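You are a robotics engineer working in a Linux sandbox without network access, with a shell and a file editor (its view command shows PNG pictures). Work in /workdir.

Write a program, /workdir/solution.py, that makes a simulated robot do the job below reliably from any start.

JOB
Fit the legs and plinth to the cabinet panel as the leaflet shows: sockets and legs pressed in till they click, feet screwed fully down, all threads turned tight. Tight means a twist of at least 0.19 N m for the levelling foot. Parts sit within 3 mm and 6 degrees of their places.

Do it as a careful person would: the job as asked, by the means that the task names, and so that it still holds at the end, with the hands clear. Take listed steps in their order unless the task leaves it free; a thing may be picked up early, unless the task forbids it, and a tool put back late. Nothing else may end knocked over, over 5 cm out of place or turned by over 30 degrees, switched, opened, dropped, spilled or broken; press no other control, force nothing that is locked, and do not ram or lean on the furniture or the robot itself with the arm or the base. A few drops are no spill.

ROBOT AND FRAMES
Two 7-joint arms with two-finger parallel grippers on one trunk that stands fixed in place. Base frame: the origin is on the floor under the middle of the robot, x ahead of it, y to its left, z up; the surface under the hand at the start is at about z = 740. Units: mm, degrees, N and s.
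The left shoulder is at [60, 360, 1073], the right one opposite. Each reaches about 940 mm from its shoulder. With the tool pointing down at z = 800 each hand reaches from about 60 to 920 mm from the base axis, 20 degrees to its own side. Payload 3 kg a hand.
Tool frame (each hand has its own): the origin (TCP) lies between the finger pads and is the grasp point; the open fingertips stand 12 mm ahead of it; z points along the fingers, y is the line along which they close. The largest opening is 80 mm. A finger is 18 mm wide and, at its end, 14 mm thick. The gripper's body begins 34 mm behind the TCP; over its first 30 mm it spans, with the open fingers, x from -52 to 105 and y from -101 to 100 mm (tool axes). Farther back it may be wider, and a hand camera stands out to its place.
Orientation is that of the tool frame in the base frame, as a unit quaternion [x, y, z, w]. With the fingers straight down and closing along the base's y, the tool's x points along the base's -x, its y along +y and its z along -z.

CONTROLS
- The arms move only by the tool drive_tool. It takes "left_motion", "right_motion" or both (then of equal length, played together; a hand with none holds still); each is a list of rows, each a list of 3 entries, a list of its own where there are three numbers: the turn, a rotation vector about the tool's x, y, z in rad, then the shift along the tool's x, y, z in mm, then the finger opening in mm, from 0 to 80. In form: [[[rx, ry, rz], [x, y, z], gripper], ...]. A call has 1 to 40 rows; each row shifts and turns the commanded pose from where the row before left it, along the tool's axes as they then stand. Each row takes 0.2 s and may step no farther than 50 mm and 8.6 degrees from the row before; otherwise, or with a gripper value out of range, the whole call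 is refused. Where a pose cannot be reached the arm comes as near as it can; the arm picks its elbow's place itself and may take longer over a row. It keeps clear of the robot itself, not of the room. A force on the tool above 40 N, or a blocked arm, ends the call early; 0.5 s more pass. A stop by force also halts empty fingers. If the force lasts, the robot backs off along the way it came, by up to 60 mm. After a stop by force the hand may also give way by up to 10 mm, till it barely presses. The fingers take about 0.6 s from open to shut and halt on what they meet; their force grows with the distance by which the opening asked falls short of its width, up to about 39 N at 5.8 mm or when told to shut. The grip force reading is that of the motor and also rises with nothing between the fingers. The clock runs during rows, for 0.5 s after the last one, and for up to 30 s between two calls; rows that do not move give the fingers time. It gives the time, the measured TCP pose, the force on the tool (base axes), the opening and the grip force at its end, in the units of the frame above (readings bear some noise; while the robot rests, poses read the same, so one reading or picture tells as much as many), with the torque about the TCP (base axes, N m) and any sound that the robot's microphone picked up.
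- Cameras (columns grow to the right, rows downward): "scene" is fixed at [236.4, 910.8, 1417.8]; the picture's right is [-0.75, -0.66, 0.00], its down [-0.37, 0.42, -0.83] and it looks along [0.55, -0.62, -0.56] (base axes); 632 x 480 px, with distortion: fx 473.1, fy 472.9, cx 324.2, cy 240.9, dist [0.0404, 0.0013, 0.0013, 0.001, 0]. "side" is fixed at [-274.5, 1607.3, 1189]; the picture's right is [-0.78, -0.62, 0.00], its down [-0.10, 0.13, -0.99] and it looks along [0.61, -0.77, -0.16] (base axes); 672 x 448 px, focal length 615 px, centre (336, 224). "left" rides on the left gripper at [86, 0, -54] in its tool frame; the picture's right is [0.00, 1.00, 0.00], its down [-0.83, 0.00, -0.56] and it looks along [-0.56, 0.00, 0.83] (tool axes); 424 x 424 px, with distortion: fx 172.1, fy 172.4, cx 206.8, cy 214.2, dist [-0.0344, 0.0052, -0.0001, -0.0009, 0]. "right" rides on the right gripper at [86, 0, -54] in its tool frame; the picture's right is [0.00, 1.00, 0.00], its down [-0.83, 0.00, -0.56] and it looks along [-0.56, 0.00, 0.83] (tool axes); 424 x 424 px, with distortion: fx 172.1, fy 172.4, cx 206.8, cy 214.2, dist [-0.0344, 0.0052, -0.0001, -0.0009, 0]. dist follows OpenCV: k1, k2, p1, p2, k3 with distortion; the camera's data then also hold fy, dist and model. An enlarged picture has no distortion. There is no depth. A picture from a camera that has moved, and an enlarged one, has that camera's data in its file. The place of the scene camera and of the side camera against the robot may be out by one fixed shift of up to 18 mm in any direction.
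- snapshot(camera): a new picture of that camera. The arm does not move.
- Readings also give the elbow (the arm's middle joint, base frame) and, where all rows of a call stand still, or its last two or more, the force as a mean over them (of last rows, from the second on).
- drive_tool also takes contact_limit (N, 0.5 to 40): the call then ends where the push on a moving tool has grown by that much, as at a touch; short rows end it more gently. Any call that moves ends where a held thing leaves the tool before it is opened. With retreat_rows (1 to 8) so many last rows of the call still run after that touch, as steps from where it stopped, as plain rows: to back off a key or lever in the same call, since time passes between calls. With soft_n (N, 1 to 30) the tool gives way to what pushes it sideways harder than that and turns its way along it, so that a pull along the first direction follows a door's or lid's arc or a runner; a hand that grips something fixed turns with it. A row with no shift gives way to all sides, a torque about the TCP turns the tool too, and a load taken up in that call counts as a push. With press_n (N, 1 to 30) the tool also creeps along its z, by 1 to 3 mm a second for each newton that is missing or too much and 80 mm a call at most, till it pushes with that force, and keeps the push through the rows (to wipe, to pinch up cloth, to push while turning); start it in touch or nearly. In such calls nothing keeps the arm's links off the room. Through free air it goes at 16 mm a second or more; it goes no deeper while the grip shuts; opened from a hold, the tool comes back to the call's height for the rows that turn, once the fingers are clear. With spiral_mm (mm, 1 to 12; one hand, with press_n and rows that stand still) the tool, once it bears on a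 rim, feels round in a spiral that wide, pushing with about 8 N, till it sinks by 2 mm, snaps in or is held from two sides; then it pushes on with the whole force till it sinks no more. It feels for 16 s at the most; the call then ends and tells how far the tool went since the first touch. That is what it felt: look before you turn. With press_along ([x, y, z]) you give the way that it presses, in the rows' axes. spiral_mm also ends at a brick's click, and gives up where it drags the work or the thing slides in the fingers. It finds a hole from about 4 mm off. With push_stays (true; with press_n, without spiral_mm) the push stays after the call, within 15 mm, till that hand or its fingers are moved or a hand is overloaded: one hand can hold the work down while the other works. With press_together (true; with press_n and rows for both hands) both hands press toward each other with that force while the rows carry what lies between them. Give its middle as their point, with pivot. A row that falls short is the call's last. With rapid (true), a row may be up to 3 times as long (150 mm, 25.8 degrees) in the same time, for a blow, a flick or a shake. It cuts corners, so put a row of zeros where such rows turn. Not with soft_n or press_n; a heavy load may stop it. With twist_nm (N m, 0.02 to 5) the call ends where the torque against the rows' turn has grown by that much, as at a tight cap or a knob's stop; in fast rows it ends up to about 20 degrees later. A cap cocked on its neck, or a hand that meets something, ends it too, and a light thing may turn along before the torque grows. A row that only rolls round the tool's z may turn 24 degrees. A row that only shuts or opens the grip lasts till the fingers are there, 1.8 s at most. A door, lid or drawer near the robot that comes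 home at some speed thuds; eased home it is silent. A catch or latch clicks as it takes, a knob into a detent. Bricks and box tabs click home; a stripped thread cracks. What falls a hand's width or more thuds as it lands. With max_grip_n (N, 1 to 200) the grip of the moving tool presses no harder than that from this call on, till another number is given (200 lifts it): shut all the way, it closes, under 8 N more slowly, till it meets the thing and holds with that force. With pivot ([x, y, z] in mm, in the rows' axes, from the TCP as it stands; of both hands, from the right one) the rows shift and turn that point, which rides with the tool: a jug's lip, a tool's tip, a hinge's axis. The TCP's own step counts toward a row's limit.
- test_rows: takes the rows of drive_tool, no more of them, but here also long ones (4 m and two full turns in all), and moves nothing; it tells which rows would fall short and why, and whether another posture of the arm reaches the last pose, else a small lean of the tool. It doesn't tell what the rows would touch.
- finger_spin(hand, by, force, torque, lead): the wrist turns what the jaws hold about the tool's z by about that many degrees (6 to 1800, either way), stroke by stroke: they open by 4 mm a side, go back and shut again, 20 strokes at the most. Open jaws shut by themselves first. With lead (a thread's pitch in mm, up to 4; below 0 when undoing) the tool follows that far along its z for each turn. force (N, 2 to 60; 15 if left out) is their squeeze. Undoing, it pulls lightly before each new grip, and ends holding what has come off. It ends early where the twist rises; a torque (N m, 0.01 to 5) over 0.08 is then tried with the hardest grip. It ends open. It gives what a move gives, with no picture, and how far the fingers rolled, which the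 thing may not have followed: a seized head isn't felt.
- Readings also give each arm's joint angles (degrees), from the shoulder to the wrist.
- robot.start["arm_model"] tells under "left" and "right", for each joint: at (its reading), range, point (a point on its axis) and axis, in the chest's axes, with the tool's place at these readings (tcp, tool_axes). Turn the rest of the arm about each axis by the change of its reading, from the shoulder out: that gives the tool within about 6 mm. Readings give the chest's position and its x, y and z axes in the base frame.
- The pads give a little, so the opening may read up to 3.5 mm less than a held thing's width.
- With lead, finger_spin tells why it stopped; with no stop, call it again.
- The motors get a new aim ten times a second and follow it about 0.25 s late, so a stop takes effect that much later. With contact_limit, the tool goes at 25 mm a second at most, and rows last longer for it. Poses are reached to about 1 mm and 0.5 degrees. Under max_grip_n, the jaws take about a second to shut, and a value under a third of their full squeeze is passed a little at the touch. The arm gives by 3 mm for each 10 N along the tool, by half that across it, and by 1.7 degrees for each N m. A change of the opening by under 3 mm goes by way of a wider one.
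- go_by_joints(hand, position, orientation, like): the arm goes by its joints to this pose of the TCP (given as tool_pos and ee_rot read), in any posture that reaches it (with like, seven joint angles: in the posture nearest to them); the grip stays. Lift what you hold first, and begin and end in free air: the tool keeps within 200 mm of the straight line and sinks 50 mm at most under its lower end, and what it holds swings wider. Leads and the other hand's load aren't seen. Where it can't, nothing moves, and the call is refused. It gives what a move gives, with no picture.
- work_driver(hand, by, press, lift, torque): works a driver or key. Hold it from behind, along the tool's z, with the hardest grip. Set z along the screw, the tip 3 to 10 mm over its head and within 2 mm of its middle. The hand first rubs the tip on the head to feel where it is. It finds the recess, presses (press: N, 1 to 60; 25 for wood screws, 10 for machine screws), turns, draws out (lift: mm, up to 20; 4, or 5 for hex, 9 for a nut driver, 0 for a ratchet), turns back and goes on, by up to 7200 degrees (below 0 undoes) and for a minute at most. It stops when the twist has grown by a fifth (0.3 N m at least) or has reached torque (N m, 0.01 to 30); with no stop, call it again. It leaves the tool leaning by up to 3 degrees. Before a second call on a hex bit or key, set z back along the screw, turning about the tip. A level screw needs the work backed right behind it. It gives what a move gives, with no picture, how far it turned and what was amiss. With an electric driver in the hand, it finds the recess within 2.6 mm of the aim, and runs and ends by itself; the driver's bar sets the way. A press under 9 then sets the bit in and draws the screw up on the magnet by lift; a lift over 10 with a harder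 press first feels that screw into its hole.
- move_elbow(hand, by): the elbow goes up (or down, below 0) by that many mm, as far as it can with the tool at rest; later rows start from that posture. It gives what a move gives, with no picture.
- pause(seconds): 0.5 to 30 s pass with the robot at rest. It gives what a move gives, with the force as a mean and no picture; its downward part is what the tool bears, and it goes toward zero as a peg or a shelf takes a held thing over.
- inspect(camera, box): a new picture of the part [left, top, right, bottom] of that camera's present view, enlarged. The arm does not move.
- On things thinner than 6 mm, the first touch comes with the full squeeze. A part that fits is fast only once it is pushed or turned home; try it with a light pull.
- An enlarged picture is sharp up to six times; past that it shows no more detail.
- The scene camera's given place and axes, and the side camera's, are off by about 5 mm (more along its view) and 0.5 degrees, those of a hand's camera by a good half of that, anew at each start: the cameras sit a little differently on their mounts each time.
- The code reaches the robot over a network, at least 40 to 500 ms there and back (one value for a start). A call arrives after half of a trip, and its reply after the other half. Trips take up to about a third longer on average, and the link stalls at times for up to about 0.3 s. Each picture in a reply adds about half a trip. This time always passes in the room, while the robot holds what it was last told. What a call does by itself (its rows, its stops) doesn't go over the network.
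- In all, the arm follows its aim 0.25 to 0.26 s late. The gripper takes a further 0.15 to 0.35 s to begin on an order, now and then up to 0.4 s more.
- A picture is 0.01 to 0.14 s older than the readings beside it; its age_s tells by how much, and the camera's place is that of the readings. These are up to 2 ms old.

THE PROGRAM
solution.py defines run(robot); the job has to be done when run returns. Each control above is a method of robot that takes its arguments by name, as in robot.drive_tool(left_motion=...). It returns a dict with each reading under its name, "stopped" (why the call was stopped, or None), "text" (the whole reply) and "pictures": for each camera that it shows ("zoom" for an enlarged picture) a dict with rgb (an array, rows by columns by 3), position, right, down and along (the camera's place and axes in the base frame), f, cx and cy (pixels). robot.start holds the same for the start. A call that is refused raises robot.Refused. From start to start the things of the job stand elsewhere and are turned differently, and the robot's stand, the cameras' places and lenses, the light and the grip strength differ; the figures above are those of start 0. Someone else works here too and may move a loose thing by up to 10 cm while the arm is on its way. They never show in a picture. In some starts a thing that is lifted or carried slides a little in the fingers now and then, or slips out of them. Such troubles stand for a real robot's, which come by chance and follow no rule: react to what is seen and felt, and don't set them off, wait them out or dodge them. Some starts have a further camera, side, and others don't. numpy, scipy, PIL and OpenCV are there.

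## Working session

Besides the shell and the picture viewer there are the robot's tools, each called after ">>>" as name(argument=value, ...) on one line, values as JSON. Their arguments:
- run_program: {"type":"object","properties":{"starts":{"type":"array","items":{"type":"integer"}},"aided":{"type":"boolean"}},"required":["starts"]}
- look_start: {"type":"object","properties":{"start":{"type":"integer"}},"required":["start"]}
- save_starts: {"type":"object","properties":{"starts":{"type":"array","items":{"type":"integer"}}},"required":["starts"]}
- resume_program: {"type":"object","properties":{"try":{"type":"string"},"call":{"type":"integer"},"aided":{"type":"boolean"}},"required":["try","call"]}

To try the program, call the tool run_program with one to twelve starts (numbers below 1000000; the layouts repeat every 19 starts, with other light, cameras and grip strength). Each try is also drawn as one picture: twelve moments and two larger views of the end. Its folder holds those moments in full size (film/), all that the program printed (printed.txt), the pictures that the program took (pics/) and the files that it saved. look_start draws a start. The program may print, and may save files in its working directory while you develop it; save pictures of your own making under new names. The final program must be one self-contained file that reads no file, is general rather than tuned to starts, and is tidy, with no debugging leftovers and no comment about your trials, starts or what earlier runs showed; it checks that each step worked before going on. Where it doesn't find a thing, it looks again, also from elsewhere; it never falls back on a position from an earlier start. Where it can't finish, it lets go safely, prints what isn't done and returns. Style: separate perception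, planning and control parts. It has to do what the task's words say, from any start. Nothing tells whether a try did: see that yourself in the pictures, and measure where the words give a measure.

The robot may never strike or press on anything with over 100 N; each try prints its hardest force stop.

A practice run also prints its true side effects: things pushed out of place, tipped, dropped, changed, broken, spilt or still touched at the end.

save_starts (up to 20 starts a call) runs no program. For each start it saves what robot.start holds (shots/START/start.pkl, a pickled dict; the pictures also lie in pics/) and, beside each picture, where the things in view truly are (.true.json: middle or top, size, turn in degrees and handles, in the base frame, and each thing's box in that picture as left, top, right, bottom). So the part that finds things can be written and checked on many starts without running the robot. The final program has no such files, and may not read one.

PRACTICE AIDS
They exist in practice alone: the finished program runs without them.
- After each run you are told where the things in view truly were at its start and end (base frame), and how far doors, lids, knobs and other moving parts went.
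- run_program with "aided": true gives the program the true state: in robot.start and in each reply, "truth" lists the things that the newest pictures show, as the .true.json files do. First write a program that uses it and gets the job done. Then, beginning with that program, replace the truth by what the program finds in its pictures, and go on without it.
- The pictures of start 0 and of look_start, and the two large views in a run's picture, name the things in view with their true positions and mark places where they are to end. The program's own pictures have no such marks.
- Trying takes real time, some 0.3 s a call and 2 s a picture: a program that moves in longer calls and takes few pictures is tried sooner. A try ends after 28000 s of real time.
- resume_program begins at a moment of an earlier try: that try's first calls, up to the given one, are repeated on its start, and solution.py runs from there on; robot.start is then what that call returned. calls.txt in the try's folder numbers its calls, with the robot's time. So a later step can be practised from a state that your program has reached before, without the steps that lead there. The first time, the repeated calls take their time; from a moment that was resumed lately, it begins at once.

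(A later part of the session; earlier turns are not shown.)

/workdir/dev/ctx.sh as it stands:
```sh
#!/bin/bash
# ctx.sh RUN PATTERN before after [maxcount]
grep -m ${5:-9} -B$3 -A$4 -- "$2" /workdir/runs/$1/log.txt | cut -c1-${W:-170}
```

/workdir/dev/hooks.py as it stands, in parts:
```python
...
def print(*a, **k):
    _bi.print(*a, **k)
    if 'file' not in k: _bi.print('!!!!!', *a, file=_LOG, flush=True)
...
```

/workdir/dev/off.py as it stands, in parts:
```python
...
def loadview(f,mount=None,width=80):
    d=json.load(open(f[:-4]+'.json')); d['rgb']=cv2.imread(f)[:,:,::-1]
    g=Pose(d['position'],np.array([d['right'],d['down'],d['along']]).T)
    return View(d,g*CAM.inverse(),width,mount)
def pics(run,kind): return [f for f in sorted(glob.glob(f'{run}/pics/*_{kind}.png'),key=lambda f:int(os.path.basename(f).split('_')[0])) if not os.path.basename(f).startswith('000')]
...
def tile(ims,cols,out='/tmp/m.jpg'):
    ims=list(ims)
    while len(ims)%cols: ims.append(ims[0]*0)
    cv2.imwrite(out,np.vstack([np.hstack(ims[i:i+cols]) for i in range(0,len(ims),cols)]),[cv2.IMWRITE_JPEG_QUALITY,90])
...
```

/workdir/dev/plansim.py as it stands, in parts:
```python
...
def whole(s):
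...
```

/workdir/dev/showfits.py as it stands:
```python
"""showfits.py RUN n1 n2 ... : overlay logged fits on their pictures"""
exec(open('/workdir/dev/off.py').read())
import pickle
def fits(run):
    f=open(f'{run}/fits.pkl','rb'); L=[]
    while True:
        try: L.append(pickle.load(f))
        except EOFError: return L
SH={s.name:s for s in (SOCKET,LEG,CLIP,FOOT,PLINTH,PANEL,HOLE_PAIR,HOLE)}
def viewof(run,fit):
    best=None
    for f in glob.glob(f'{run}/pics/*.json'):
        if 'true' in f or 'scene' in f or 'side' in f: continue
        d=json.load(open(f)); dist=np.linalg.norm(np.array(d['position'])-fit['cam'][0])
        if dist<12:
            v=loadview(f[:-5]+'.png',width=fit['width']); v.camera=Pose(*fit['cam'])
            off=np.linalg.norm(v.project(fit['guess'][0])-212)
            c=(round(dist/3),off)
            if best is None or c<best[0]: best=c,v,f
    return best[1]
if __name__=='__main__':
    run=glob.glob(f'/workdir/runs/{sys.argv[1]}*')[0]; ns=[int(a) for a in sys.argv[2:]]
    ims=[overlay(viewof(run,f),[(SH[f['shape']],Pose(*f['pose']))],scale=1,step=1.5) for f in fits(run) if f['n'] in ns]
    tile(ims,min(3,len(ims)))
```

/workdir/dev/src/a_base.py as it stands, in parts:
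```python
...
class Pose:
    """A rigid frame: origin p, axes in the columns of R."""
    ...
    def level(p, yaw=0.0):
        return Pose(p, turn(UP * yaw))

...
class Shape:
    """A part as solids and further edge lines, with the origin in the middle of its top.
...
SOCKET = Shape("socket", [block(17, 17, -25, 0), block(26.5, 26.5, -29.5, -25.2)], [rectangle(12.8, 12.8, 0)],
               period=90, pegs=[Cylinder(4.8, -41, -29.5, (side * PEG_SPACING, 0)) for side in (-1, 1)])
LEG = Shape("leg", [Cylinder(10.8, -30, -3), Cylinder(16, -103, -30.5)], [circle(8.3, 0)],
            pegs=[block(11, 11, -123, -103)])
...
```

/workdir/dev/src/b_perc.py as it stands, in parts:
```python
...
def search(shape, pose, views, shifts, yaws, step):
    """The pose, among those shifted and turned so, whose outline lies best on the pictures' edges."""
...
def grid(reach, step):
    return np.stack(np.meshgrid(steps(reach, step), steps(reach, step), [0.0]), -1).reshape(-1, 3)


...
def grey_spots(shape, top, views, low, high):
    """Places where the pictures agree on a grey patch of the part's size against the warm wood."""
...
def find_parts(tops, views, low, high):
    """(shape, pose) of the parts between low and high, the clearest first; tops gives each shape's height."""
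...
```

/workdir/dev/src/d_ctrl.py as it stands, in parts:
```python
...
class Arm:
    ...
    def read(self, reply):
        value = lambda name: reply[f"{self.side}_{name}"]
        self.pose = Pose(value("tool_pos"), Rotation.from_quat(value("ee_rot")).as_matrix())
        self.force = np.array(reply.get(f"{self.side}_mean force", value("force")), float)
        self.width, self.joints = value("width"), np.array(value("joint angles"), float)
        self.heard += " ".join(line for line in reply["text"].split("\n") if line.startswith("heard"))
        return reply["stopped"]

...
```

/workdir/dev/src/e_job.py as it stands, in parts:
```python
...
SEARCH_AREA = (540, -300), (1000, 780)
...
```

```bash
cd /workdir && grep -v TRUTH runs/026_start122/log.txt | sed -n '/===== the plinth/,$p' | cut -c1-190 | sed -n '12,60p'; echo;  sed -n '/===== the plinth/,$p' runs/026_start107/log.txt | grep -v 'TRUTH\|stock' | cut -c1-170 | sed -n '14,32p'
```

```text
 780 r n2 [ 734.  -210.5  901.8] y0 l0.0 e[0.2 1.1 0.3] a0.5 F[-0.5 -0.1  0.1] w49.9 j[34,39,-26,20] 
 781 r n7 [ 734.  -210.5  868.8] y0 l0.0 e[ 0.7 -0.7  0.4] a0.4 F[-0.1 -0.2  0.6] w49.9 j[33,41,-25,21] 6 
 782 r n2 [ 734.  -210.5  868.8] y0 l0.0 e[ 0.8 -0.5  0.5] a0.3 F[ 0.1  0.6 -0.1] w11.7 j[33,41,-25,21] 
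 783 r n3 [ 734.  -210.5  888.8] y0 l0.0 e[0.1 0.7 2. ] a0.5 F[-1.4  0.9  1.3] w11.6 j[34,39,-25,20] 
 784 r n67 [692.   57.9 912.6] y-1 l0.2 e[  36.1 -230.9  -11.8] a2.3 F[ 0.  -2.7 -0.7] w12.6 j[37,39,-25,18] 10 row 14 (right hand): CONTACT
!!!!! the plinth: the right arm did not get through
 785 r n8 [ 728.1 -173.  1000. ] y1 l1.1 e[ 1.1 -2.2 -1. ] a0.6 F[ 0.2  0.2 -4.5] w11.5 j[37,32,-26,14] 
 788 r n86 [ 690. -480. 1040.] y1 l1.1 e[-2.9  2.6 -1.8] a0.6 F[ 0.4  0.2 -3.8] w11.5 j[20,20,-34,12] 10 
 789 l n15 [ 658.3  198.5 1034.2] y-0 l0.0 e[-0.5  1.  -1.2] a0.4 F[-0.6 -0.1  0.1] w0.1 j[38,15,-25,7] 
 790   locate panel [691.61 198.1  758.21] d[-0.84 -0.38  0.  ] yaw179.2 dang0.4 tilt0.0 q0.64 est-true [0.61 1.1  0.21] yaw 0.2 truetilt 0
   stock
 792 l n16 [795.3 107.4 978. ] y89 l10.0 e[-0.1 -2.9 -3.9] a0.3 F[-0.4 -0.2 -1.2] w0.1 j[35,60,-31,17] 
 793   locate clip [794.76 133.66 806.21] d[-0.92 -0.9   0.  ] yaw-85.3 dang5.5 tilt0.0 q0.49 est-true [-0.58  0.68  0.21] yaw -0.3 truetilt 0
 794 l n6 [585.3 110.5 978. ] y89 l10.0 e[-1.3 -4.1 -1.4] a0.4 F[0.4 0.3 0.7] w0.1 j[68,18,-42,4] 
 795   locate clip [584.81 138.21 806.21] d[-0.9   0.56  0.  ] yaw-89.3 dang1.6 tilt0.0 q0.45 est-true [-1.09  0.21  0.21] yaw -0.3 truetilt 0
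 796 l n18 [ 600.  700. 1040.] y-0 l0.0 e[-2.6 -6.7 -0.5] a0.4 F[-0.1 -1.2  0.1] w0.1 j[14,24,-52,22] 
 798 r n134 [691.3  58.  912.6] y-1 l0.2 e[  -3.2 -358.3  -24.6] a1.6 F[-0.1 -0.3 -0.2] w11.5 j[30,30,-26,18] 10 row 11 (right hand): CONTACT
!!!!! the plinth: the right arm did not get through
 799 r n9 [ 688.1 -300.3 1000. ] y0 l0.6 e[ 0.9 -1.  -2. ] a0.4 F[ 0.3 -0.3 -3.5] w11.5 j[32,20,-29,12] 
 801 r n54 [ 690. -480. 1040.] y0 l0.6 e[-2.5 -1.8 -5.4] a0.4 F[-0.6 -0.2 -2.6] w11.5 j[19,20,-34,12] 10 
 802 l n15 [ 657.5  198.1 1034.2] y-0 l0.0 e[-1.6 -5.5  2.5] a0.5 F[ 0.  -0.6 -0.1] w0.1 j[52,18,-40,13] 
 803   locate panel [691.19 197.83 758.21] d[-0.42 -0.26  0.  ] yaw179.1 dang0.0 tilt0.0 q0.64 est-true [0.19 0.83 0.21] yaw 0.1 truetilt 0
 804 l n15 [ 600.  700. 1040.] y-0 l0.0 e[-3.4 -5.9  1.8] a0.5 F[0.2 0.  0. ] w0.1 j[13,24,-52,21] 
 806 r n46 [ 734.7 -360.3  892.6] y0 l0.2 e[-3.4  1.6 -4.5] a0.5 F[-0.2 -0.2 -1.8] w11.5 j[23,36,-26,21] 10 
 807 r n2 [ 734.7 -360.3  889.6] y0 l0.2 e[-3.3  1.5 -1.5] a0.5 F[-1.9 -0.1  3.5] w11.5 j[23,37,-26,21] 
 808 r n2 [ 734.7 -360.3  886.6] y0 l0.2 e[-0.3  0.9  1.5] a0.5 F[-3.7 -1.2  9.3] w11.5 j[22,37,-26,21] 
 809 r n20 [ 734.7 -360.3  857.6] y0 l0.2 e[-0.2  0.7 30.5] a0.6 F[ 0.5 -0.8 -1.8] w11.5 j[22,37,-26,21] 3 row 3 (right hand): CONTACT
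 810 r n2 [ 734.5 -359.8  888.1] y0 l0.2 e[-0.5 -1.  -0. ] a0.6 F[ 0.1  0.1 -0.6] w49.8 j[22,37,-26,21] 
 811 r n5 [ 734.3 -359.8  944.1] y0 l0.2 e[-1.1 -1.5 -1. ] a0.5 F[ 0.  -0.4 -0.1] w49.8 j[23,32,-27,18] 
   stock plinth[ 734 -359  880]y0t0
 813 r n8 [ 690. -480. 1040.] y0 l0.0 e[-3.  -0.7 -1. ] a0.4 F[-0.6  0.3 -0.2] w49.8 j[19,20,-34,13] 
 814 l n18 [794.8 107.1 978. ] y89 l10.0 e[-1.  -3.9  6.4] a0.5 F[ 0.3  0.6 -0.2] w0.1 j[40,63,-46,30] 
 815   locate clip [794.68 133.53 806.21] d[-0.56 -0.75  0.  ] yaw-85.4 dang5.5 tilt0.0 q0.49 est-true [-0.67  0.55  0.21] yaw -0.4 truetilt 0
 816 l n6 [584.9 110.2 978. ] y89 l10.0 e[ 0.3 -5.3  3.3] a0.7 F[-0.6 -0.1 -0.5] w0.1 j[88,30,-66,21] 
 817   locate clip [584.96 138.2  806.21] d[-0.31  0.79  0.  ] yaw-89.3 dang1.6 tilt0.0 q0.45 est-true [-0.94  0.21  0.21] yaw -0.3 truetilt 0
   PICK right plinth [ 734. -359.  810.] final
 818 l n18 [ 600.  700. 1040.] y-0 l0.0 e[-4.9 -8.3  2.4] a0.3 F[ 0.  -0.1 -0.6] w0.1 j[98,-26,-122,-24] 
 819 r n8 [ 733.9 -359.1  928.2] y0 l0.0 e[-1.8 -0.8 -1.7] a0.4 F[-0.9  0.2  0.4] w49.8 j[24,33,-28,19] 
 820   locate plinth [ 741.28 -361.76  880.21] d[ 7.37 -2.71  0.  ] yaw0.3 dang0.0 tilt0.0 q0.65 est-true [10.26 -0.76  0.21] yaw 0.3 truetilt 0
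 821 r n3 [ 733.9 -361.8  908.2] y0 l0.0 e[-2.2 -1.6  0.4] a0.4 F[-0.5 -0.3 -0.3] w49.8 j[23,35,-27,20] 
 822 r n3 [ 733.9 -361.8  897.2] y0 l0.0 e[-2.2 -1.4  0.5] a0.4 F[-1.2 -0.1 -0.6] w49.8 j[22,36,-26,20] 
 823 r n2 [ 733.9 -361.8  897.2] y0 l0.0 e[-1.3  0.2 -0.7] a0.4 F[ 0.  -0.5  0. ] w49.8 j[23,36,-26,20] 
 824 r n7 [ 733.9 -361.8  864.2] y0 l0.0 e[ 1.6 -0.4 -0.5] a0.4 F[-0.5  0.2  0.2] w49.8 j[21,40,-25,21] 6 
 825 r n2 [ 733.9 -361.8  864.2] y0 l0.0 e[ 1.8  0.4 -0.5] a0.3 F[-0.1  0.2  0.5] w11.8 j[22,40,-25,21] 
 826 r n3 [ 733.9 -361.8  884.2] y0 l0.0 e[ 0.9  0.9 -1.7] a0.3 F[ 0.4 -0.4 -3.8] w11.8 j[22,38,-26,20] 
 829 r n97 [692.2  57.9 911.7] y-1 l0.3 e[ 1.7  3.9 -0.7] a0.5 F[ 0.  -0.7 -3.8] w11.8 j[47,51,-20,17] 10 
 830 l n16 [ 695.4  277.4 1064.4] y-91 l30.0 e[-3.  -6.8  2.8] a0.2 F[-0.1  0.   0.3] w0.1 j[118,-49,-99,-21] 
   watch [690.29  61.89 927.65] [-1.9   0.05  0.15] [0.02 0.83 0.  ] est-true [ 0.92 -0.09 -0.35] yaw -0.4 truetilt 0
 832 r n4 [694.8  77.8 911.6] y-1 l0.5 e[ 1.4  4.1 -0.1] a0.4 F[ 0.2  0.3 -3.8] w11.8 j[47,54,-20,17] 

 523 r n2 [ 731.6 -210.3  869.1] y-0 l0.0 e[-0.2  0.1 -0.9] a0.2 F[0.  0.  0.2] w11.8 j[35,42,-26,22] 
 524 r n3 [ 731.6 -210.3  889.1] y-0 l0.0 e[-0.2 -0.7 -1. ] a0.1 F[ 0.1 -0.1 -3.5] w11.8 j[35,40,-27,22] 
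 526 r n67 [688.3  55.6 910.4] y-0 l0.1 e[ 0.9 -0.9 -2.7] a0.1 F[ 0.   0.6 -3.7] w11.8 j[48,50,-22,19] 10 
 527 l n16 [ 689.5  275.1 1063.7] y-90 l30.0 e[ 1.3 -0.4  0.2] a0.2 F[0.  0.3 0.1] w0.3 j[15,17,-17,38] 
   watch [689.4   54.7  925.98] [ 0.05 -0.    1.19] [ 0.  -0.2 -0. ] est-true [-0.35  0.7  -0.02] yaw -0.2 truetilt 0
 529 r n4 [688.3  75.6 909.2] y-0 l0.1 e[ 1.1 -2.1 -2.2] a0.3 F[ 0.4 -0.3 -4.2] w11.8 j[48,53,-22,19] 
 530 r n2 [688.3  81.6 909.2] y-0 l0.1 e[ 0.4 -1.  -0.6] a0.3 F[-0.8 -0.3 -4.1] w11.8 j[48,54,-22,19] 
 531 r n2 [688.3  85.6 909.2] y-0 l0.1 e[-0.1 -0.5 -0.2] a0.2 F[ 0.4  0.  -4. ] w11.8 j[48,54,-22,19] 
   watch [688.36  85.1  926.22] [-0.03 -0.   -1.06] [-0.    0.03 -0.  ] est-true [-0.41  0.1  -0.78] yaw -0.3 truetilt 0
 533 r n2 [688.4  91.6 908.3] y-0 l0.1 e[ 0.9 -0.9 -0.1] a0.2 F[ 0.8 -1.  -3.6] w11.8 j[48,55,-21,19] 
 534 r n20 [688.4  91.6 878.3] y-0 l0.1 e[ 0.4 -0.9 22.8] a0.2 F[ 1.4 -2.8 -2.2] w11.8 j[48,56,-21,19] 6 row 9 (right hand): CONTACT
   watch [688.77  90.77 918.46] [-0.23  0.    0.14] [ 0.  0. -0.] est-true [-0.16  0.49 -0.55] yaw -0.2 truetilt 0
 536 r n4 [688.4  91.6 912.3] y-0 l0.1 e[ 0.9 -0.7  0. ] a0.1 F[ 0.4 -1.1 -4.5] w11.8 j[48,55,-21,18] 
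 537 r n3 [688.6  75.6 910.1] y-0 l0.1 e[ 0.4  0.3 -0.5] a0.4 F[ 0.3 -0.5 -2.9] w11.8 j[48,52,-21,18] 
 538 r n2 [688.6  81.6 910.1] y-0 l0.1 e[ 0.4 -0.6 -0.4] a0.3 F[ 0.2  0.8 -4.1] w11.8 j[48,53,-21,18] 
 539 r n2 [688.6  85.6 910.1] y-0 l0.1 e[ 0.7  0.4 -0.7] a0.4 F[-0.3  0.4 -3.1] w11.8 j[48,54,-21,18] 
   watch [689.13  86.   926.72] [-0.03  0.   -0.04] [ 0.   -0.01 -0.  ] est-true [-0.35 -0.   -0.28] yaw -0.5 truetilt 0
 541 r n2 [690.   91.6 908.2] y-0 l0.1 e[ 0.2 -0.9  0. ] a0.1 F[ 0.7 -1.6 -3.5] w11.8 j[48,55,-21,18] 
 542 r n20 [690.   91.6 878.2] y-0 l0.1 e[ 0.2 -0.3 19.8] a0.4 F[-0.5 -0.9 -3.3] w11.8 j[48,56,-20,18] 6 row 11 (right hand): CONTACT
```

```bash
cd /workdir && grep -v 'TRUTH\|stock' runs/026_start122/log.txt | sed -n '/===== leg 1/,/did not go in/p' | cut -c1-175 | head -30; grep -A1 'locate_held leg' runs/026_start122/log.txt | grep locate | cut -c1-170;  grep 'locate leg' runs/026_start122/log.txt | cut -c1-170; grep -m1 stock runs/026_start122/log.txt; grep -m1 TRUTH runs/026_start122/log.txt
```

```text
===== leg 1 call 208 clock 403.3 cpu 60
   PICK left leg [688. 530. 807.] final
 209 l n13 [688.2 530.5 916.2] y-0 l0.0 e[-0.2  2.4  0.3] a0.2 F[0.7 0.2 0.2] w44.1 j[-44,32,32,-22] 
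 210   locate leg [689.62 530.64 868.21] d[1.37 0.14 0.  ] yaw0.0 dang0.0 tilt0.0 q0.52 est-true [0.62 0.64 0.71] yaw 0.0 truetilt 0
 211 l n3 [689.6 530.6 896.2] y-0 l0.0 e[-1.1  1.8  1. ] a0.2 F[-0.6  0.   0. ] w44.1 j[-43,34,31,-23] 
 212 l n3 [689.6 530.6 885.2] y-0 l0.0 e[-1.1  1.4  1.6] a0.2 F[-0.3  0.3 -0.3] w44.1 j[-43,35,31,-23] 
 213 l n2 [689.6 530.6 885.2] y-0 l0.0 e[-0.5  0.3  0.4] a0.2 F[ 0.   0.5 -0.7] w44.1 j[-43,35,31,-23] 
 214 l n7 [689.6 530.6 852.2] y-0 l0.0 e[-0.9  0.6  0.6] a0.2 F[-0.7  0.2  0.7] w44.1 j[-41,38,29,-25] 6 
 215 l n2 [689.6 530.6 852.2] y-0 l0.0 e[-1.   0.7  0.5] a0.2 F[-0.  -0.3  0.2] w21.0 j[-42,38,29,-25] 
 216 l n3 [689.6 530.6 872.2] y-0 l0.0 e[-0.   1.3 -0.6] a0.2 F[0.5 0.  0.8] w20.4 j[-42,36,30,-24] 
 217 l n14 [796.7 276.  970.8] y-0 l0.1 e[-1.3  2.6 -1.9] a0.3 F[-0.5  0.2 -0.3] w20.1 j[-15,45,31,-23] 
 218   locate_held leg [795.19 277.73 964.84] d[ -1.19  -0.93 -19.46] yaw-0.4 dang15.1 tilt15.0 q0.63 est-true [0.78 0.65 1.43] yaw 5.6 truetilt 16
 219   locate socket [798.94 276.18 788.41] d[1.36 0.17 0.  ] yaw179.4 dang0.0 tilt0.0 q0.50 est-true [ 0.94  0.18 -0.09] yaw 0.4 truetilt 0
 220 l n5 [798.8 278.  936.9] y0 l15.1 e[0.1 0.5 0.1] a0.2 F[ 1.  -0.2 -0.5] w20.1 j[-25,47,39,-17] 
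 221 l n3 [798.8 278.  926.9] y0 l15.1 e[-1.   0.3 -0. ] a0.2 F[-0.2 -0.1  0.1] w20.1 j[-25,47,39,-17] 
 222 l n2 [798.8 278.  920.9] y0 l15.1 e[-1.1  0.3  0.5] a0.2 F[-0.1  0.6 -0.5] w20.1 j[-25,48,38,-17] 
 223 l n2 [798.8 278.  917.9] y0 l15.1 e[-0.8  0.3  0.2] a0.2 F[ 0.3  0.  -0.8] w20.1 j[-25,48,38,-17] 
 224 l n16 [798.8 278.  894.9] y0 l15.1 e[ 0.3 -0.3 21.4] a0.2 F[1.4 0.  1.5] w20.1 j[-25,48,38,-17] 7 row 5 (left hand): CONTACT
 225 l n3 [798.8 278.1 913.8] y0 l15.1 e[ 0.5 -0.3  2.4] a0.2 F[-0.   0.   3.8] w20.1 j[-25,48,38,-17] 
 226 l n3 [798.8 278.1 911.3] y0 l15.1 e[ 1.5 -0.4  4.5] a0.2 F[0.7 0.2 7.8] w20.1 j[-24,48,38,-17] 
 227 l n3 [798.9 278.1 909.6] y0 l15.1 e[ 1.9 -0.5  6.1] a0.3 F[ 1.1  0.5 11. ] w20.0 j[-24,48,38,-17] 
 228 l n3 [799.  278.2 908.6] y0 l15.1 e[ 1.8 -0.7  7. ] a0.3 F[ 1.4  0.6 11.2] w20.1 j[-24,48,38,-17] 
 229 l n2 [800.8 277.5 919.6] y0 l15.1 e[ 1.5 -1.7  0.5] a0.3 F[1.  0.  0.4] w20.1 j[-24,48,38,-17] 
 230 l n2 [800.1 278.  917.9] y0 l15.1 e[ 0.7 -2.   1.1] a0.3 F[ 0.  -1.1  0.2] w20.1 j[-24,48,38,-17] 
 231 l n16 [800.1 278.  894.9] y0 l15.1 e[ 0.6 -1.4 22. ] a0.2 F[ 0.7 -0.1  0. ] w20.1 j[-24,48,38,-16] 7 row 5 (left hand): CONTACT
 232 l n3 [800.3 277.5 914.4] y0 l15.1 e[ 0.7 -0.8  2.3] a0.2 F[-0.4  0.4  5. ] w20.1 j[-24,48,38,-16] 
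 233 l n3 [800.3 277.6 911.9] y0 l15.1 e[ 1.1 -0.9  4.9] a0.4 F[0.  0.7 7.8] w20.1 j[-24,48,38,-16] 
 234 l n3 [800.3 277.7 910.2] y0 l15.1 e[ 1.3 -1.1  6.6] a0.5 F[0.2 0.8 9.9] w20.1 j[-24,48,38,-16] 
 235 l n3 [800.3 277.7 909.2] y0 l15.1 e[ 1.4 -1.   7.4] a0.6 F[-0.   0.7 11.5] w20.1 j[-24,48,38,-16] 
 236 l n2 [801.7 276.7 920.6] y0 l15.1 e[ 1.  -1.1  0. ] a0.2 F[ 0.8  0.2 -0.3] w20.0 j[-24,48,37,-16] 
 197   locate_held leg [799.71 134.33 985.24] d[-0.01  0.32  0.43] yaw-0.3 dang0.9 tilt1.0 q0.73 est-true [0.68 0.88 0.75] yaw 0.7 truetilt 1
 198   locate socket [797.02 134.12 788.41] d[ 0.27 -0.49  0.  ] yaw179.4 dang0.0 tilt0.0 q0.51 est-true [ 0.02  1.12 -0.09] yaw 0.4 truetilt 0
 218   locate_held leg [795.19 277.73 964.84] d[ -1.19  -0.93 -19.46] yaw-0.4 dang15.1 tilt15.0 q0.63 est-true [0.78 0.65 1.43] yaw 5.6 truetilt 16
 219   locate socket [798.94 276.18 788.41] d[1.36 0.17 0.  ] yaw179.4 dang0.0 tilt0.0 q0.50 est-true [ 0.94  0.18 -0.09] yaw 0.4 truetilt 0
 263   locate_held leg [799.19 276.19 984.38] d[ 1.24  0.12 -1.79] yaw-0.5 dang6.9 tilt7.1 q0.67 est-true [0.77 1.61 0.35] yaw 5.5 truetilt 7
 264   locate socket [798.29 276.65 788.41] d[0.38 0.42 0.  ] yaw179.5 dang0.0 tilt0.0 q0.51 est-true [0.29 0.65 0.91] yaw 0.5 truetilt 0
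 320   locate_held leg [796.05 275.56 986.03] d[0.26 0.12 0.02] yaw-0.3 dang0.5 tilt0.5 q0.75 est-true [0.53 0.71 2.53] yaw -0.3 truetilt 0
 321   locate socket [798.77 276.37 788.41] d[0.87 0.05 0.  ] yaw179.6 dang0.0 tilt0.0 q0.54 est-true [0.77 0.37 0.91] yaw 0.6 truetilt 0
 343   locate_held leg [587.25 138.37 984.44] d[0.96 0.27 0.43] yaw-0.4 dang1.0 tilt1.3 q0.79 est-true [0.85 0.51 2.96] yaw 10.6 truetilt 0
 344   locate socket [586.72 136.78 788.41] d[0.62 0.53 0.  ] yaw179.6 dang0.0 tilt0.0 q0.48 est-true [ 0.72  0.78 -0.09] yaw 0.6 truetilt 0
 382   locate_held leg [589.49 135.19 985.54] d[ 0.11 -0.16  0.48] yaw-0.3 dang0.8 tilt0.9 q0.79 est-true [0.51 1.01 2.05] yaw 10.7 truetilt 1
 383   locate socket [586.46 136.93 788.41] d[0.28 1.07 0.  ] yaw179.8 dang0.0 tilt0.0 q0.52 est-true [0.46 0.93 0.91] yaw 0.8 truetilt 0
 436   locate_held leg [586.98 138.17 988.73] d[0.74 0.81 0.42] yaw-0.2 dang0.5 tilt0.7 q0.70 est-true [0.65 0.55 0.23] yaw 10.8 truetilt 1
 437   locate socket [586.51 136.81 788.41] d[0.26 0.95 0.  ] yaw179.8 dang0.0 tilt0.0 q0.50 est-true [0.51 0.81 0.91] yaw 0.8 truetilt 0
 479   locate_held leg [587.25 137.43 985.75] d[-0.08 -0.29  0.41] yaw-0.3 dang0.5 tilt0.6 q0.68 est-true [0.81 0.85 0.25] yaw 10.7 truetilt 0
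 480   locate socket [586.68 136.95 788.41] d[0.43 1.17 0.  ] yaw179.7 dang0.0 tilt0.0 q0.49 est-true [0.68 0.95 0.91] yaw 0.7 truetilt 0
 567   locate_held leg [588.39 136.57 987.18] d[ 0.08  0.55 -0.06] yaw179.7 dang1.0 tilt1.2 q0.72 est-true [0.54 0.59 1.69] yaw -1.3 truetilt 1
 568   locate socket [586.64 136.92 788.41] d[0.67 1.05 0.  ] yaw179.7 dang0.0 tilt0.0 q0.50 est-true [0.64 0.92 0.91] yaw 0.7 truetilt 0
 590   locate_held leg [588.25 280.62 987.14] d[0.67 0.82 0.63] yaw-0.0 dang0.9 tilt0.9 q0.71 est-true [0.52 1.06 0.65] yaw -0.0 truetilt 1
 591   locate socket [587.29 279.05 788.41] d[-0.68  0.56  0.  ] yaw179.7 dang0.0 tilt0.0 q0.52 est-true [ 0.29  1.05 -0.09] yaw 0.7 truetilt 0
 190   locate leg [613.79 530.98 868.21] d[ 1.29 -0.02  0.  ] yaw0.0 dang0.0 tilt0.0 q0.55 est-true [0.79 0.98 0.71] yaw 0.0 truetilt 0
 210   locate leg [689.62 530.64 868.21] d[1.37 0.14 0.  ] yaw0.0 dang0.0 tilt0.0 q0.52 est-true [0.62 0.64 0.71] yaw 0.0 truetilt 0
 313   locate leg [765.5  530.78 868.21] d[1.5  0.53 0.  ] yaw0.0 dang0.0 tilt0.0 q0.52 est-true [0.5  0.78 0.71] yaw 0.0 truetilt 0
 336   locate leg [643.58 806.23 863.21] d[-6.6 -4.3  0. ] yaw-0.2 dang0.0 tilt0.0 q0.66 est-true [0.58 1.23 0.71] yaw 6.8 truetilt 0
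 429   locate leg [630.77 812.34 863.21] d[1.57 0.44 0.  ] yaw-0.2 dang0.0 tilt0.0 q0.64 est-true [0.77 1.34 0.71] yaw 10.8 truetilt 0
 528   locate leg [627.87 809.33 863.21] d[-3.52  0.15  0.  ] yaw-0.2 dang0.0 tilt0.0 q0.64 est-true [0.87 0.33 0.71] yaw 10.8 truetilt 0
 559   locate leg [626.41 808.94 863.84] d[-0.18  0.14  0.  ] yaw-102.6 dang0.0 tilt0.0 q0.69 est-true [-0.59  0.94  0.34] yaw -1.6 truetilt 0
 583   locate leg [841.77 530.74 868.21] d[ 2.11 -0.26  0.  ] yaw0.0 dang0.0 tilt0.0 q0.52 est-true [0.77 0.74 0.71] yaw 0.0 truetilt 0
 611   locate leg [796.29 133.72 891.21] d[-1.55 -2.24  0.  ] yaw179.7 dang0.0 tilt0.0 q0.61 est-true [ 0.29 -0.28 -0.29] yaw -0.3 truetilt 0
 631   locate leg [586.96 135.77 891.21] d[0.66 1.13 0.  ] yaw179.7 dang0.0 tilt0.0 q0.59 est-true [-0.04 -0.23 -0.29] yaw -1.3 truetilt 0
 651   locate leg [796.78 135.63 891.21] d[-0.17  0.78  0.  ] yaw179.7 dang0.0 tilt0.0 q0.57 est-true [ 0.78  0.63 -0.29] yaw -0.3 truetilt 0
 673   locate leg [798.25 277.12 891.21] d[ 0.85 -0.51  0.  ] yaw179.7 dang0.0 tilt0.0 q0.61 est-true [ 1.25  1.12 -0.29] yaw -0.3 truetilt 0
 719   locate leg [587.   137.11 891.21] d[1.3  0.65 0.  ] yaw179.6 dang0.0 tilt0.0 q0.55 est-true [ 1.    0.11 -0.29] yaw -1.4 truetilt 0
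 758   locate leg [588.08 279.29 891.21] d[-0.03  0.19  0.  ] yaw179.6 dang0.0 tilt0.0 q0.59 est-true [ 1.08  0.29 -0.29] yaw -0.4 truetilt 0
   stock plinth[ 734 -210  885]y0t0 socket[611 430 788]y90t0 socket[694 430 788]y90t0 socket[778 430 788]y90t0 socket[862 431 788]y90t0 leg[840 531 868]y0t0 leg[764 530 868]y0t0 leg[688 530 868]y0t0 leg[612 531 868]y0t0 clip[ 576 -109  758]y-88t0 clip[590   0 758]y-88t0 foot[693 -38 784]y0t0 foot[611  74 784]y0t0 foot[ 681 -134  784]y0t0 foot[800 -22 784]y0t0
   TRUTH panel[810,202,749]y-82t0 clip[589,-8,749]y-90t0 clip[575,-117,749]y-88t0 plinth[732,-207,816]y-90t0 socket[611,430,767]y-90t0 tube[613,530,806]y-90t0 foot[611,74,762]y-111t0 socket[695,430,767]y-90t0 tube[689,530,806]y-90t0 foot[681,-134,762]y-103t0 socket[779,430,767]y-90t0 tube[765,530,806]y-90t0 foot[800,-23,762]y-75t0 socket[863,430,767]y-90t0 tube[841,530,806]y-90t0 foot[693,-38,762]y-87t0
```

```bash
cd /workdir && sed -n '/===== the plinth/,$p' runs/026_start107/log.txt | grep 'locate clip\|watch\|CONTACT\|n20\|TRUTH' | sed 's/TRUTH.*\(clip\[[^ ]*\) .*\(clip\[[^ ]*\) .*/TRUTH \1 \2/' | cut -c1-150; for s in 0 103 111 113 9 120 121 122 123; do echo $s $(sed -n '/===== the plinth/,$p' runs/026_start$s/log.txt | grep ' r n[12][0-9] .*\] 6' | sed 's/.* e\[\(.*\)\] a.*F\[\(.*\)\] w.*/e(\1)/'); done; echo; grep -v '^ *[0-9]* [lr] n' runs/026_start119/log.txt | sed -n '/===== leg 3/,$p' | cut -c1-330 | grep -v 'stock\|locate panel' | sed 's/TRUTH.*\(tube\[[^ ]*\) .*\(tube\[[^ ]*\) .*\(tube\[[^ ]*\) .*\(tube\[[^ ]*\).*/TRUTH \1 \2 \3 \4/' | head -24;  dev/ctx.sh 026_start119 'leg slipped' 1 0
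```

```text
 513   locate clip [796.68 132.54 805.5 ] d[0.03 0.78 0.  ] yaw-99.8 dang9.3 tilt0.0 q0.47 est-true [-0.68  0.65 -0.5 ] yaw 1.2 truetilt 0
 515   locate clip [586.64 134.08 805.5 ] d[-0.02  0.66  0.  ] yaw-89.7 dang0.8 tilt0.0 q0.44 est-true [-0.31  0.08 -0.5 ] yaw 0.3 truetilt 0
   watch [689.4   54.7  925.98] [ 0.05 -0.    1.19] [ 0.  -0.2 -0. ] est-true [-0.35  0.7  -0.02] yaw -0.2 truetilt 0
   watch [688.36  85.1  926.22] [-0.03 -0.   -1.06] [-0.    0.03 -0.  ] est-true [-0.41  0.1  -0.78] yaw -0.3 truetilt 0
 534 r n20 [688.4  91.6 878.3] y-0 l0.1 e[ 0.4 -0.9 22.8] a0.2 F[ 1.4 -2.8 -2.2] w11.8 j[48,56,-21,19] 6 row 9 (right hand): CONTACT
   watch [688.77  90.77 918.46] [-0.23  0.    0.14] [ 0.  0. -0.] est-true [-0.16  0.49 -0.55] yaw -0.2 truetilt 0
   watch [689.13  86.   926.72] [-0.03  0.   -0.04] [ 0.   -0.01 -0.  ] est-true [-0.35 -0.   -0.28] yaw -0.5 truetilt 0
 542 r n20 [690.   91.6 878.2] y-0 l0.1 e[ 0.2 -0.3 19.8] a0.4 F[-0.5 -0.9 -3.3] w11.8 j[48,56,-20,18] 6 row 11 (right hand): CONTACT
   watch [690.04  91.4  914.92] [-0.1  0.  -0.4] [-0.   -0.05 -0.  ] est-true [ 0.19 -0.02 -0.1 ] yaw -0.2 truetilt 0
   watch [688.51  85.27 927.48] [0.24 0.   0.35] [ 0. -0.  0.] est-true [-0.47 -0.01 -0.54] yaw -0.3 truetilt 0
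 550 r n20 [687.2  91.6 878.2] y-0 l0.1 e[ 0.5 -1.1 23.2] a0.3 F[ 0.2  0.  -1.5] w11.8 j[48,55,-20,18] 6 row 9 (right hand): CONTACT
   watch [687.66  90.53 918.62] [-0.08  0.   -0.06] [0.   0.06 0.  ] est-true [-0.12  0.39 -0.39] yaw -0.3 truetilt 0
   TRUTH clip[797,125,797]y-90t0 clip[587,126,797]y-90t0
 563   locate clip [797.   133.73 805.5 ] d[0.28 1.86 0.  ] yaw-89.6 dang0.9 tilt0.0 q0.43 est-true [ 0.06  0.73 -0.5 ] yaw 0.4 truetilt 0
 565   locate clip [586.69 134.47 805.5 ] d[-0.04  0.66  0.  ] yaw-89.7 dang0.9 tilt0.0 q0.45 est-true [-0.26  0.47 -0.5 ] yaw 0.3 truetilt 0
   watch [690.04  55.1  927.1 ] [-0.06 -0.    0.49] [ 0.   -0.08  0.  ] est-true [0.21 0.1  0.1 ] yaw -0.2 truetilt 0
   watch [691.49  86.   927.24] [ 0.25  0.   -0.16] [-0.    0.09 -0.  ] est-true [-0.45  0.    0.24] yaw -0.2 truetilt 0
 578 r n20 [691.9  92.1 878. ] y-0 l0.0 e[ 0.1 -0.6  2.5] a0.1 F[-0.1 -1.  -2.1] w11.8 j[46,57,-18,16] 6 row 20 (right hand): CONTACT
   watch [692.1   91.54 898.42] [-0.09  0.    0.38] [ 0.   -0.11  0.  ] est-true [0.3  0.4  0.42] yaw -0.2 truetilt 0
   watch [690.95  91.1  898.28] [-1.11  0.    0.78] [ 0.   -0.27  0.  ] est-true [0.29 0.1  0.28] yaw -0.2 truetilt 0
0 e( 0.1 -0.7 2.7)
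103 e( 0.9 -0.7 1.9)
111 e( 0.2 -0.5 3.1)
113 e(-0.1 -0. 2.7)
9 e( 0.8 -0.7 1.8)
120 e(-0.5 -0.7 1.9)
121 e( 0.7 -0.3 2.4)
122 e( 0.1 -0.6 1.6)
123 e(-0.6 -0.6 2.5)

===== leg 3 call 185 clock 358.3 cpu 58
   PICK left leg [614. 530. 806.] final
 187   locate leg [613.87 530.92 867.82] d[0.37 0.42 0.  ] yaw-0.3 dang0.0 tilt0.0 q0.55 est-true [0.87 0.92 0.32] yaw -0.3 truetilt 0
!!!!! leg 3: the leg slipped out of the fingers
   TRUTH panel[691,195,749]y180t0 clip[585,-5,749]y-107t0 clip[595,-138,749]y-62t0 plinth[732,-207,816]y-90t0 socket[586,275,768]y0t0 tube[760,363,756]y-114t90 foot[630,671,762]y-70t0 socket[797,275,768]y180t0 tube[689,530,806]y-90t0 foot[720,-124,762]y-94t0 socket[797,133,768]y180t0 tube[765,530,806]y-90t0 foot[716,-26,762]y-95
   STRAYS leg [746. 373. 760.] [800. 346. 760.] [530. -38. 760.] [758. 898. 760.]
   TUMBLED leg [760.86 363.04 755.97] tilt 90.0 q 0.52 est-true [ 0.86  0.04 -0.03] yaw -0.8 truetilt 90
   RELAY leg [761. 363. 756.] t90 None 11s
   PICK left leg [690. 530. 806.] final
 220   locate leg [690.08 530.35 867.82] d[-0.17  0.1   0.  ] yaw-0.3 dang0.0 tilt0.0 q0.54 est-true [1.08 0.35 0.32] yaw -0.3 truetilt 0
!!!!! leg 3: the leg slipped out of the fingers
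   TRUTH panel[691,195,749]y180t0 clip[585,-5,749]y-107t0 clip[595,-138,749]y-62t0 plinth[732,-207,816]y-90t0 socket[586,275,768]y0t0 tube[759,331,756]y-90t90 foot[630,671,762]y-70t0 socket[797,275,768]y180t0 tube[746,350,782]y-141t64 foot[720,-124,762]y-94t0 socket[797,133,768]y180t0 tube[765,530,806]y-90t0 foot[716,-26,762]y-9
   STRAYS leg [758. 331. 760.] [ 788. -500.  760.] [ 887. -491.  760.] [731. 385. 760.]
   TUMBLED leg [759.72 331.21 756.58] tilt 90.9 q 0.24 est-true [0.72 0.21 0.58] yaw -0.5 truetilt 90
   TUMBLED leg [ 876.47 -552.08  780.64] tilt 60.9 q -0.16 est-true [ 117.47 -883.08   24.64] yaw 27.4 truetilt 90
   TUMBLED leg [ 818.16 -546.09  782.22] tilt 131.9 q -0.62 est-true [  59.16 -877.09   26.22] yaw -37.6 truetilt 90
   TUMBLED leg [756.11 332.52 760.05] tilt 87.5 q 0.06 est-true [-2.89  1.52  4.05] yaw 2.5 truetilt 90
!!!!! leg 3: a leg is not in sight
   TRUTH panel[691,195,749]y180t0 clip[585,-5,749]y-107t0 clip[595,-138,749]y-62t0 plinth[732,-207,816]y-90t0 socket[586,275,768]y0t0 tube[759,331,756]y-90t90 foot[630,671,762]y-70t0 socket[797,275,768]y180t0 tube[746,350,782]y-141t64 foot[720,-124,762]y-94t0 socket[797,133,768]y180t0 tube[765,530,806]y-90t0 foot[716,-26,762]y-9
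   STRAYS leg [758. 331. 760.] [ 854. -500.  760.] [731. 385. 760.] [ 914. -500.  760.]
   TUMBLED leg [759.66 332.32 757.61] tilt 91.9 q 0.17 est-true [0.66 1.32 1.61] yaw -12.3 truetilt 90
   TUMBLED leg [ 929.26 -550.35  779.21] tilt 62.4 q -0.11 est-true [ 170.26 -881.35   23.21] yaw 21.5 truetilt 90
   TUMBLED leg [758.79 331.72 758.99] tilt 93.1 q 0.18 est-true [-0.21  0.72  2.99] yaw -13.0 truetilt 90
   TUMBLED leg [ 843.41 -537.17  785.22] tilt 134.5 q -0.7 est-true [  84.41 -868.17   29.22] yaw -11.4 truetilt 90
 193 l n20 [797.4 132.  969.9] y-1 l0.1 e[-62.2 128.9 -87. ] a0.4 F[-0.4 -2.  -0.2] w0.0 j[-21,42,34,-28] row 14 (left hand): the held thing left the tool
!!!!! leg 3: the leg slipped out of the fingers
--
 227 l n21 [795.5 131.9 969.9] y-0 l0.2 e[-45.6 170.1 -76.1] a0.4 F[ 0.  -0.6  0.6] w0.1 j[-13,39,22,-18] row 12 (left hand): the held thing left the tool
!!!!! leg 3: the leg slipped out of the fingers
```

```bash
cd /workdir && python - <<'EOF'
exec(open('/workdir/dev/off.py').read())
L=pics('runs/026_start123','left'); print(len(L), L[:12])
Z=pics('runs/026_start119','zoom'); print(Z[-14:])
ims=[cv2.imread(f) for f in L[1:4]]+[cv2.resize(cv2.imread(f),(424,424)) for f in Z[-12:-9]]
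tile(ims,3)
EOF
```

```text
34 ['runs/026_start123/pics/001_left.png', 'runs/026_start123/pics/006_left.png', 'runs/026_start123/pics/008_left.png', 'runs/026_start123/pics/010_left.png', 'runs/026_start123/pics/018_left.png', 'runs/026_start123/pics/021_left.png', 'runs/026_start123/pics/023_left.png', 'runs/026_start123/pics/026_left.png', 'runs/026_start123/pics/046_left.png', 'runs/026_start123/pics/048_left.png', 'runs/026_start123/pics/051_left.png', 'runs/026_start123/pics/058_left.png']
['runs/026_start119/pics/400_zoom.png', 'runs/026_start119/pics/402_zoom.png', 'runs/026_start119/pics/423_zoom.png', 'runs/026_start119/pics/425_zoom.png', 'runs/026_start119/pics/427_zoom.png', 'runs/026_start119/pics/431_zoom.png', 'runs/026_start119/pics/433_zoom.png', 'runs/026_start119/pics/435_zoom.png', 'runs/026_start119/pics/437_zoom.png', 'runs/026_start119/pics/439_zoom.png', 'runs/026_start119/pics/441_zoom.png', 'runs/026_start119/pics/445_zoom.png', 'runs/026_start119/pics/447_zoom.png', 'runs/026_start119/pics/449_zoom.png']
```

View /tmp/m.jpg

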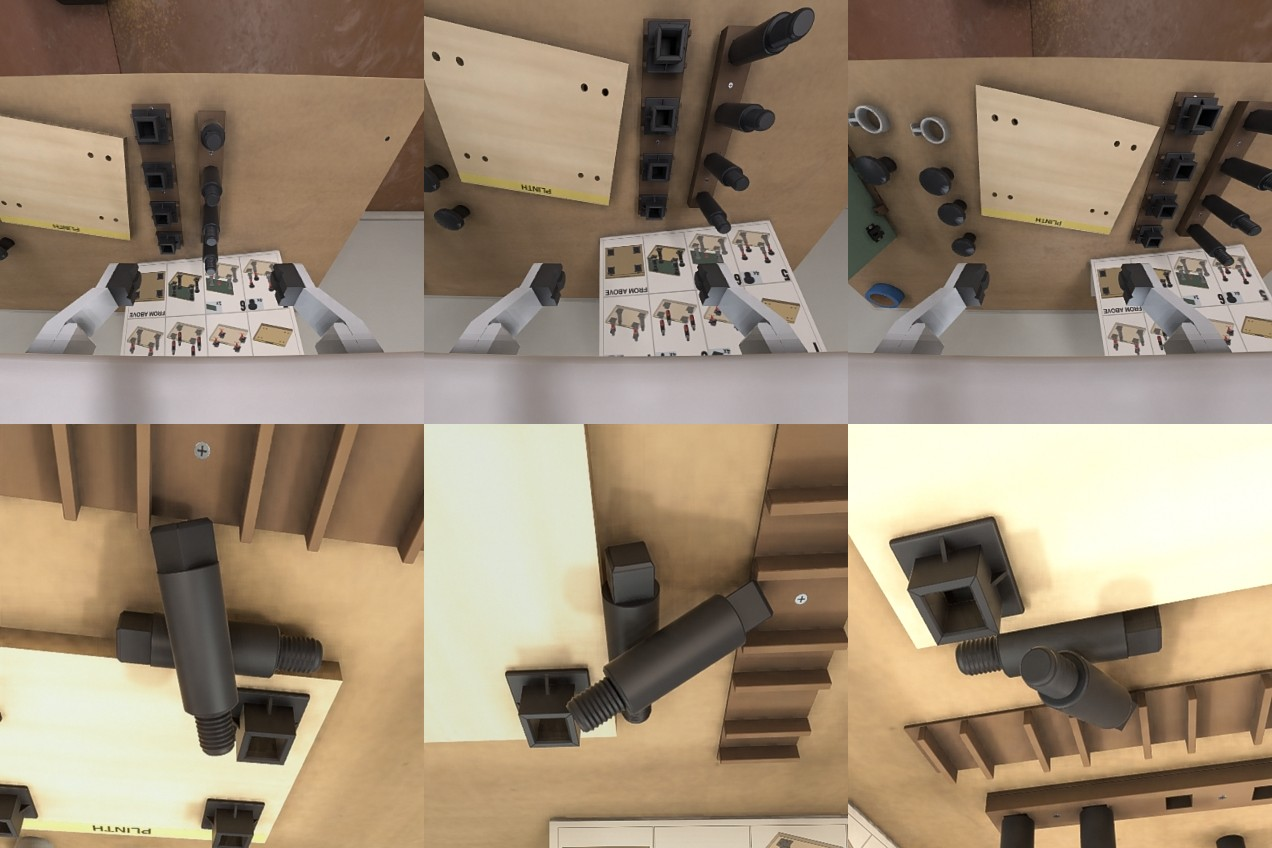

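```bash
cd /workdir && cat > /tmp/t.py <<'EOF'
import sys; sys.argv=['x']; __name__='x'
exec(open('/workdir/dev/showfits.py').read())
import re
PEG=Shape("peg", LEG.whole.solids[2:], period=90)
def spin_of(pose, view):
    view.screens.append((LEG,pose))
    spins=np.arange(-45,45,1.0)
    sc=[search(PEG, pose*Pose.level((0,0,0),s),[view],grid(1,0.5),(0,),0.7)[1] for s in spins]
    return spins[np.argmax(sc)], max(sc), np.median(sc)
for run in ('026_start122','026_start0','026_start121','026_start111','023_start9'):
    run='/workdir/runs/'+run
    T={int(l.split()[0]):float(l.split('yaw ')[-1].split()[0]) for l in open(run+'/log.txt') if 'locate_held leg' in l}
    for f in fits(run):
        if f['n'] in T and f['shape']=='leg' and f['q']>.3:
            v=viewof(run,f); t0=time.time(); p=Pose(*f['pose']); s,a,b=spin_of(p,v)
            print(run[-8:],f['n'],'true',-T[f['n']],'found',s,round(a,2),round(b,2),'tilt',round(p.tilt),round(time.time()-t0,1))
run='runs/026_start123'
views=[loadview(f) for f in pics(run,'left')[1:4]]
print(np.round(grey_spots(LEG,868,views,*SEARCH_AREA)).tolist())
print([(s.name,p.p.round().tolist()) for s,p in find_parts({LEG:868,SOCKET:788},views,*SEARCH_AREA)])
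for x in (613,689,765,841): print(x,[round(search(LEG,Pose((x,530,868)),[v],grid(7,1),(0,),1.0)[1],2) for v in views])
EOF
python /tmp/t.py
```

```text
start122 197 true -0.7 found 0.0 0.75 0.11 tilt 1 0.4
start122 218 true -5.6 found 35.0 0.71 0.5 tilt 15 0.3
start122 263 true -5.5 found -2.0 0.54 0.3 tilt 7 0.3
start122 320 true 0.3 found 1.0 0.76 0.11 tilt 1 0.4
start122 343 true -10.6 found -13.0 0.79 0.21 tilt 1 0.4
start122 382 true -10.7 found -12.0 0.78 0.22 tilt 1 0.4
start122 436 true -10.8 found -10.0 0.78 0.2 tilt 1 0.4
start122 479 true -10.7 found -9.0 0.8 0.2 tilt 1 0.4
start122 567 true 1.3 found 2.0 0.78 0.14 tilt 1 0.4
start122 590 true 0.0 found 0.0 0.77 0.12 tilt 1 0.4
6_start0 181 true -0.3 found 1.0 0.71 0.11 tilt 1 0.4
6_start0 249 true 1.0 found 1.0 0.67 0.11 tilt 0 0.4
6_start0 269 true -0.3 found 1.0 0.79 0.15 tilt 1 0.4
6_start0 290 true -0.2 found 0.0 0.8 0.16 tilt 0 0.4
start121 184 true 0.2 found -45.0 0.0 0.0 tilt 1 0.3
start121 204 true -0.8 found -45.0 0.0 0.0 tilt 1 0.3
start121 224 true -0.4 found -45.0 0.0 0.0 tilt 0 0.3
start121 244 true -0.9 found 0.0 0.81 0.15 tilt 1 0.4
start111 183 true 0.8 found 0.0 0.68 0.13 tilt 1 0.4
start111 204 true 0.5 found 0.0 0.68 0.12 tilt 1 0.4
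start111 227 true -0.3 found 0.0 0.78 0.13 tilt 1 0.4
start111 249 true 0.4 found 0.0 0.78 0.12 tilt 1 0.3
3_start9 307 true -1.3 found -3.0 0.72 0.11 tilt 1 0.4
3_start9 335 true 0.4 found 0.0 0.66 0.07 tilt 1 0.3
[[766.0, 524.0], [688.0, 526.0], [934.0, -198.0], [948.0, -220.0], [912.0, -166.0], [610.0, 528.0], [972.0, -228.0], [740.0, 54.0], [604.0, 452.0], [618.0, 54.0], [676.0, 36.0], [674.0, -30.0]]
[('leg', [764.0, 528.0, 868.0]), ('socket', [611.0, 428.0, 788.0]), ('leg', [689.0, 528.0, 868.0]), ('socket', [695.0, 428.0, 788.0]), ('socket', [778.0, 428.0, 788.0]), ('socket', [861.0, 427.0, 788.0]), ('leg', [612.0, 528.0, 868.0])]
613 [np.float64(0.44), np.float64(0.62), np.float64(0.71)]
689 [np.float64(0.47), np.float64(0.57), np.float64(0.67)]
765 [np.float64(0.51), np.float64(0.58), np.float64(0.59)]
841 [np.float64(0.42), np.float64(0.59), np.float64(0.55)]
```

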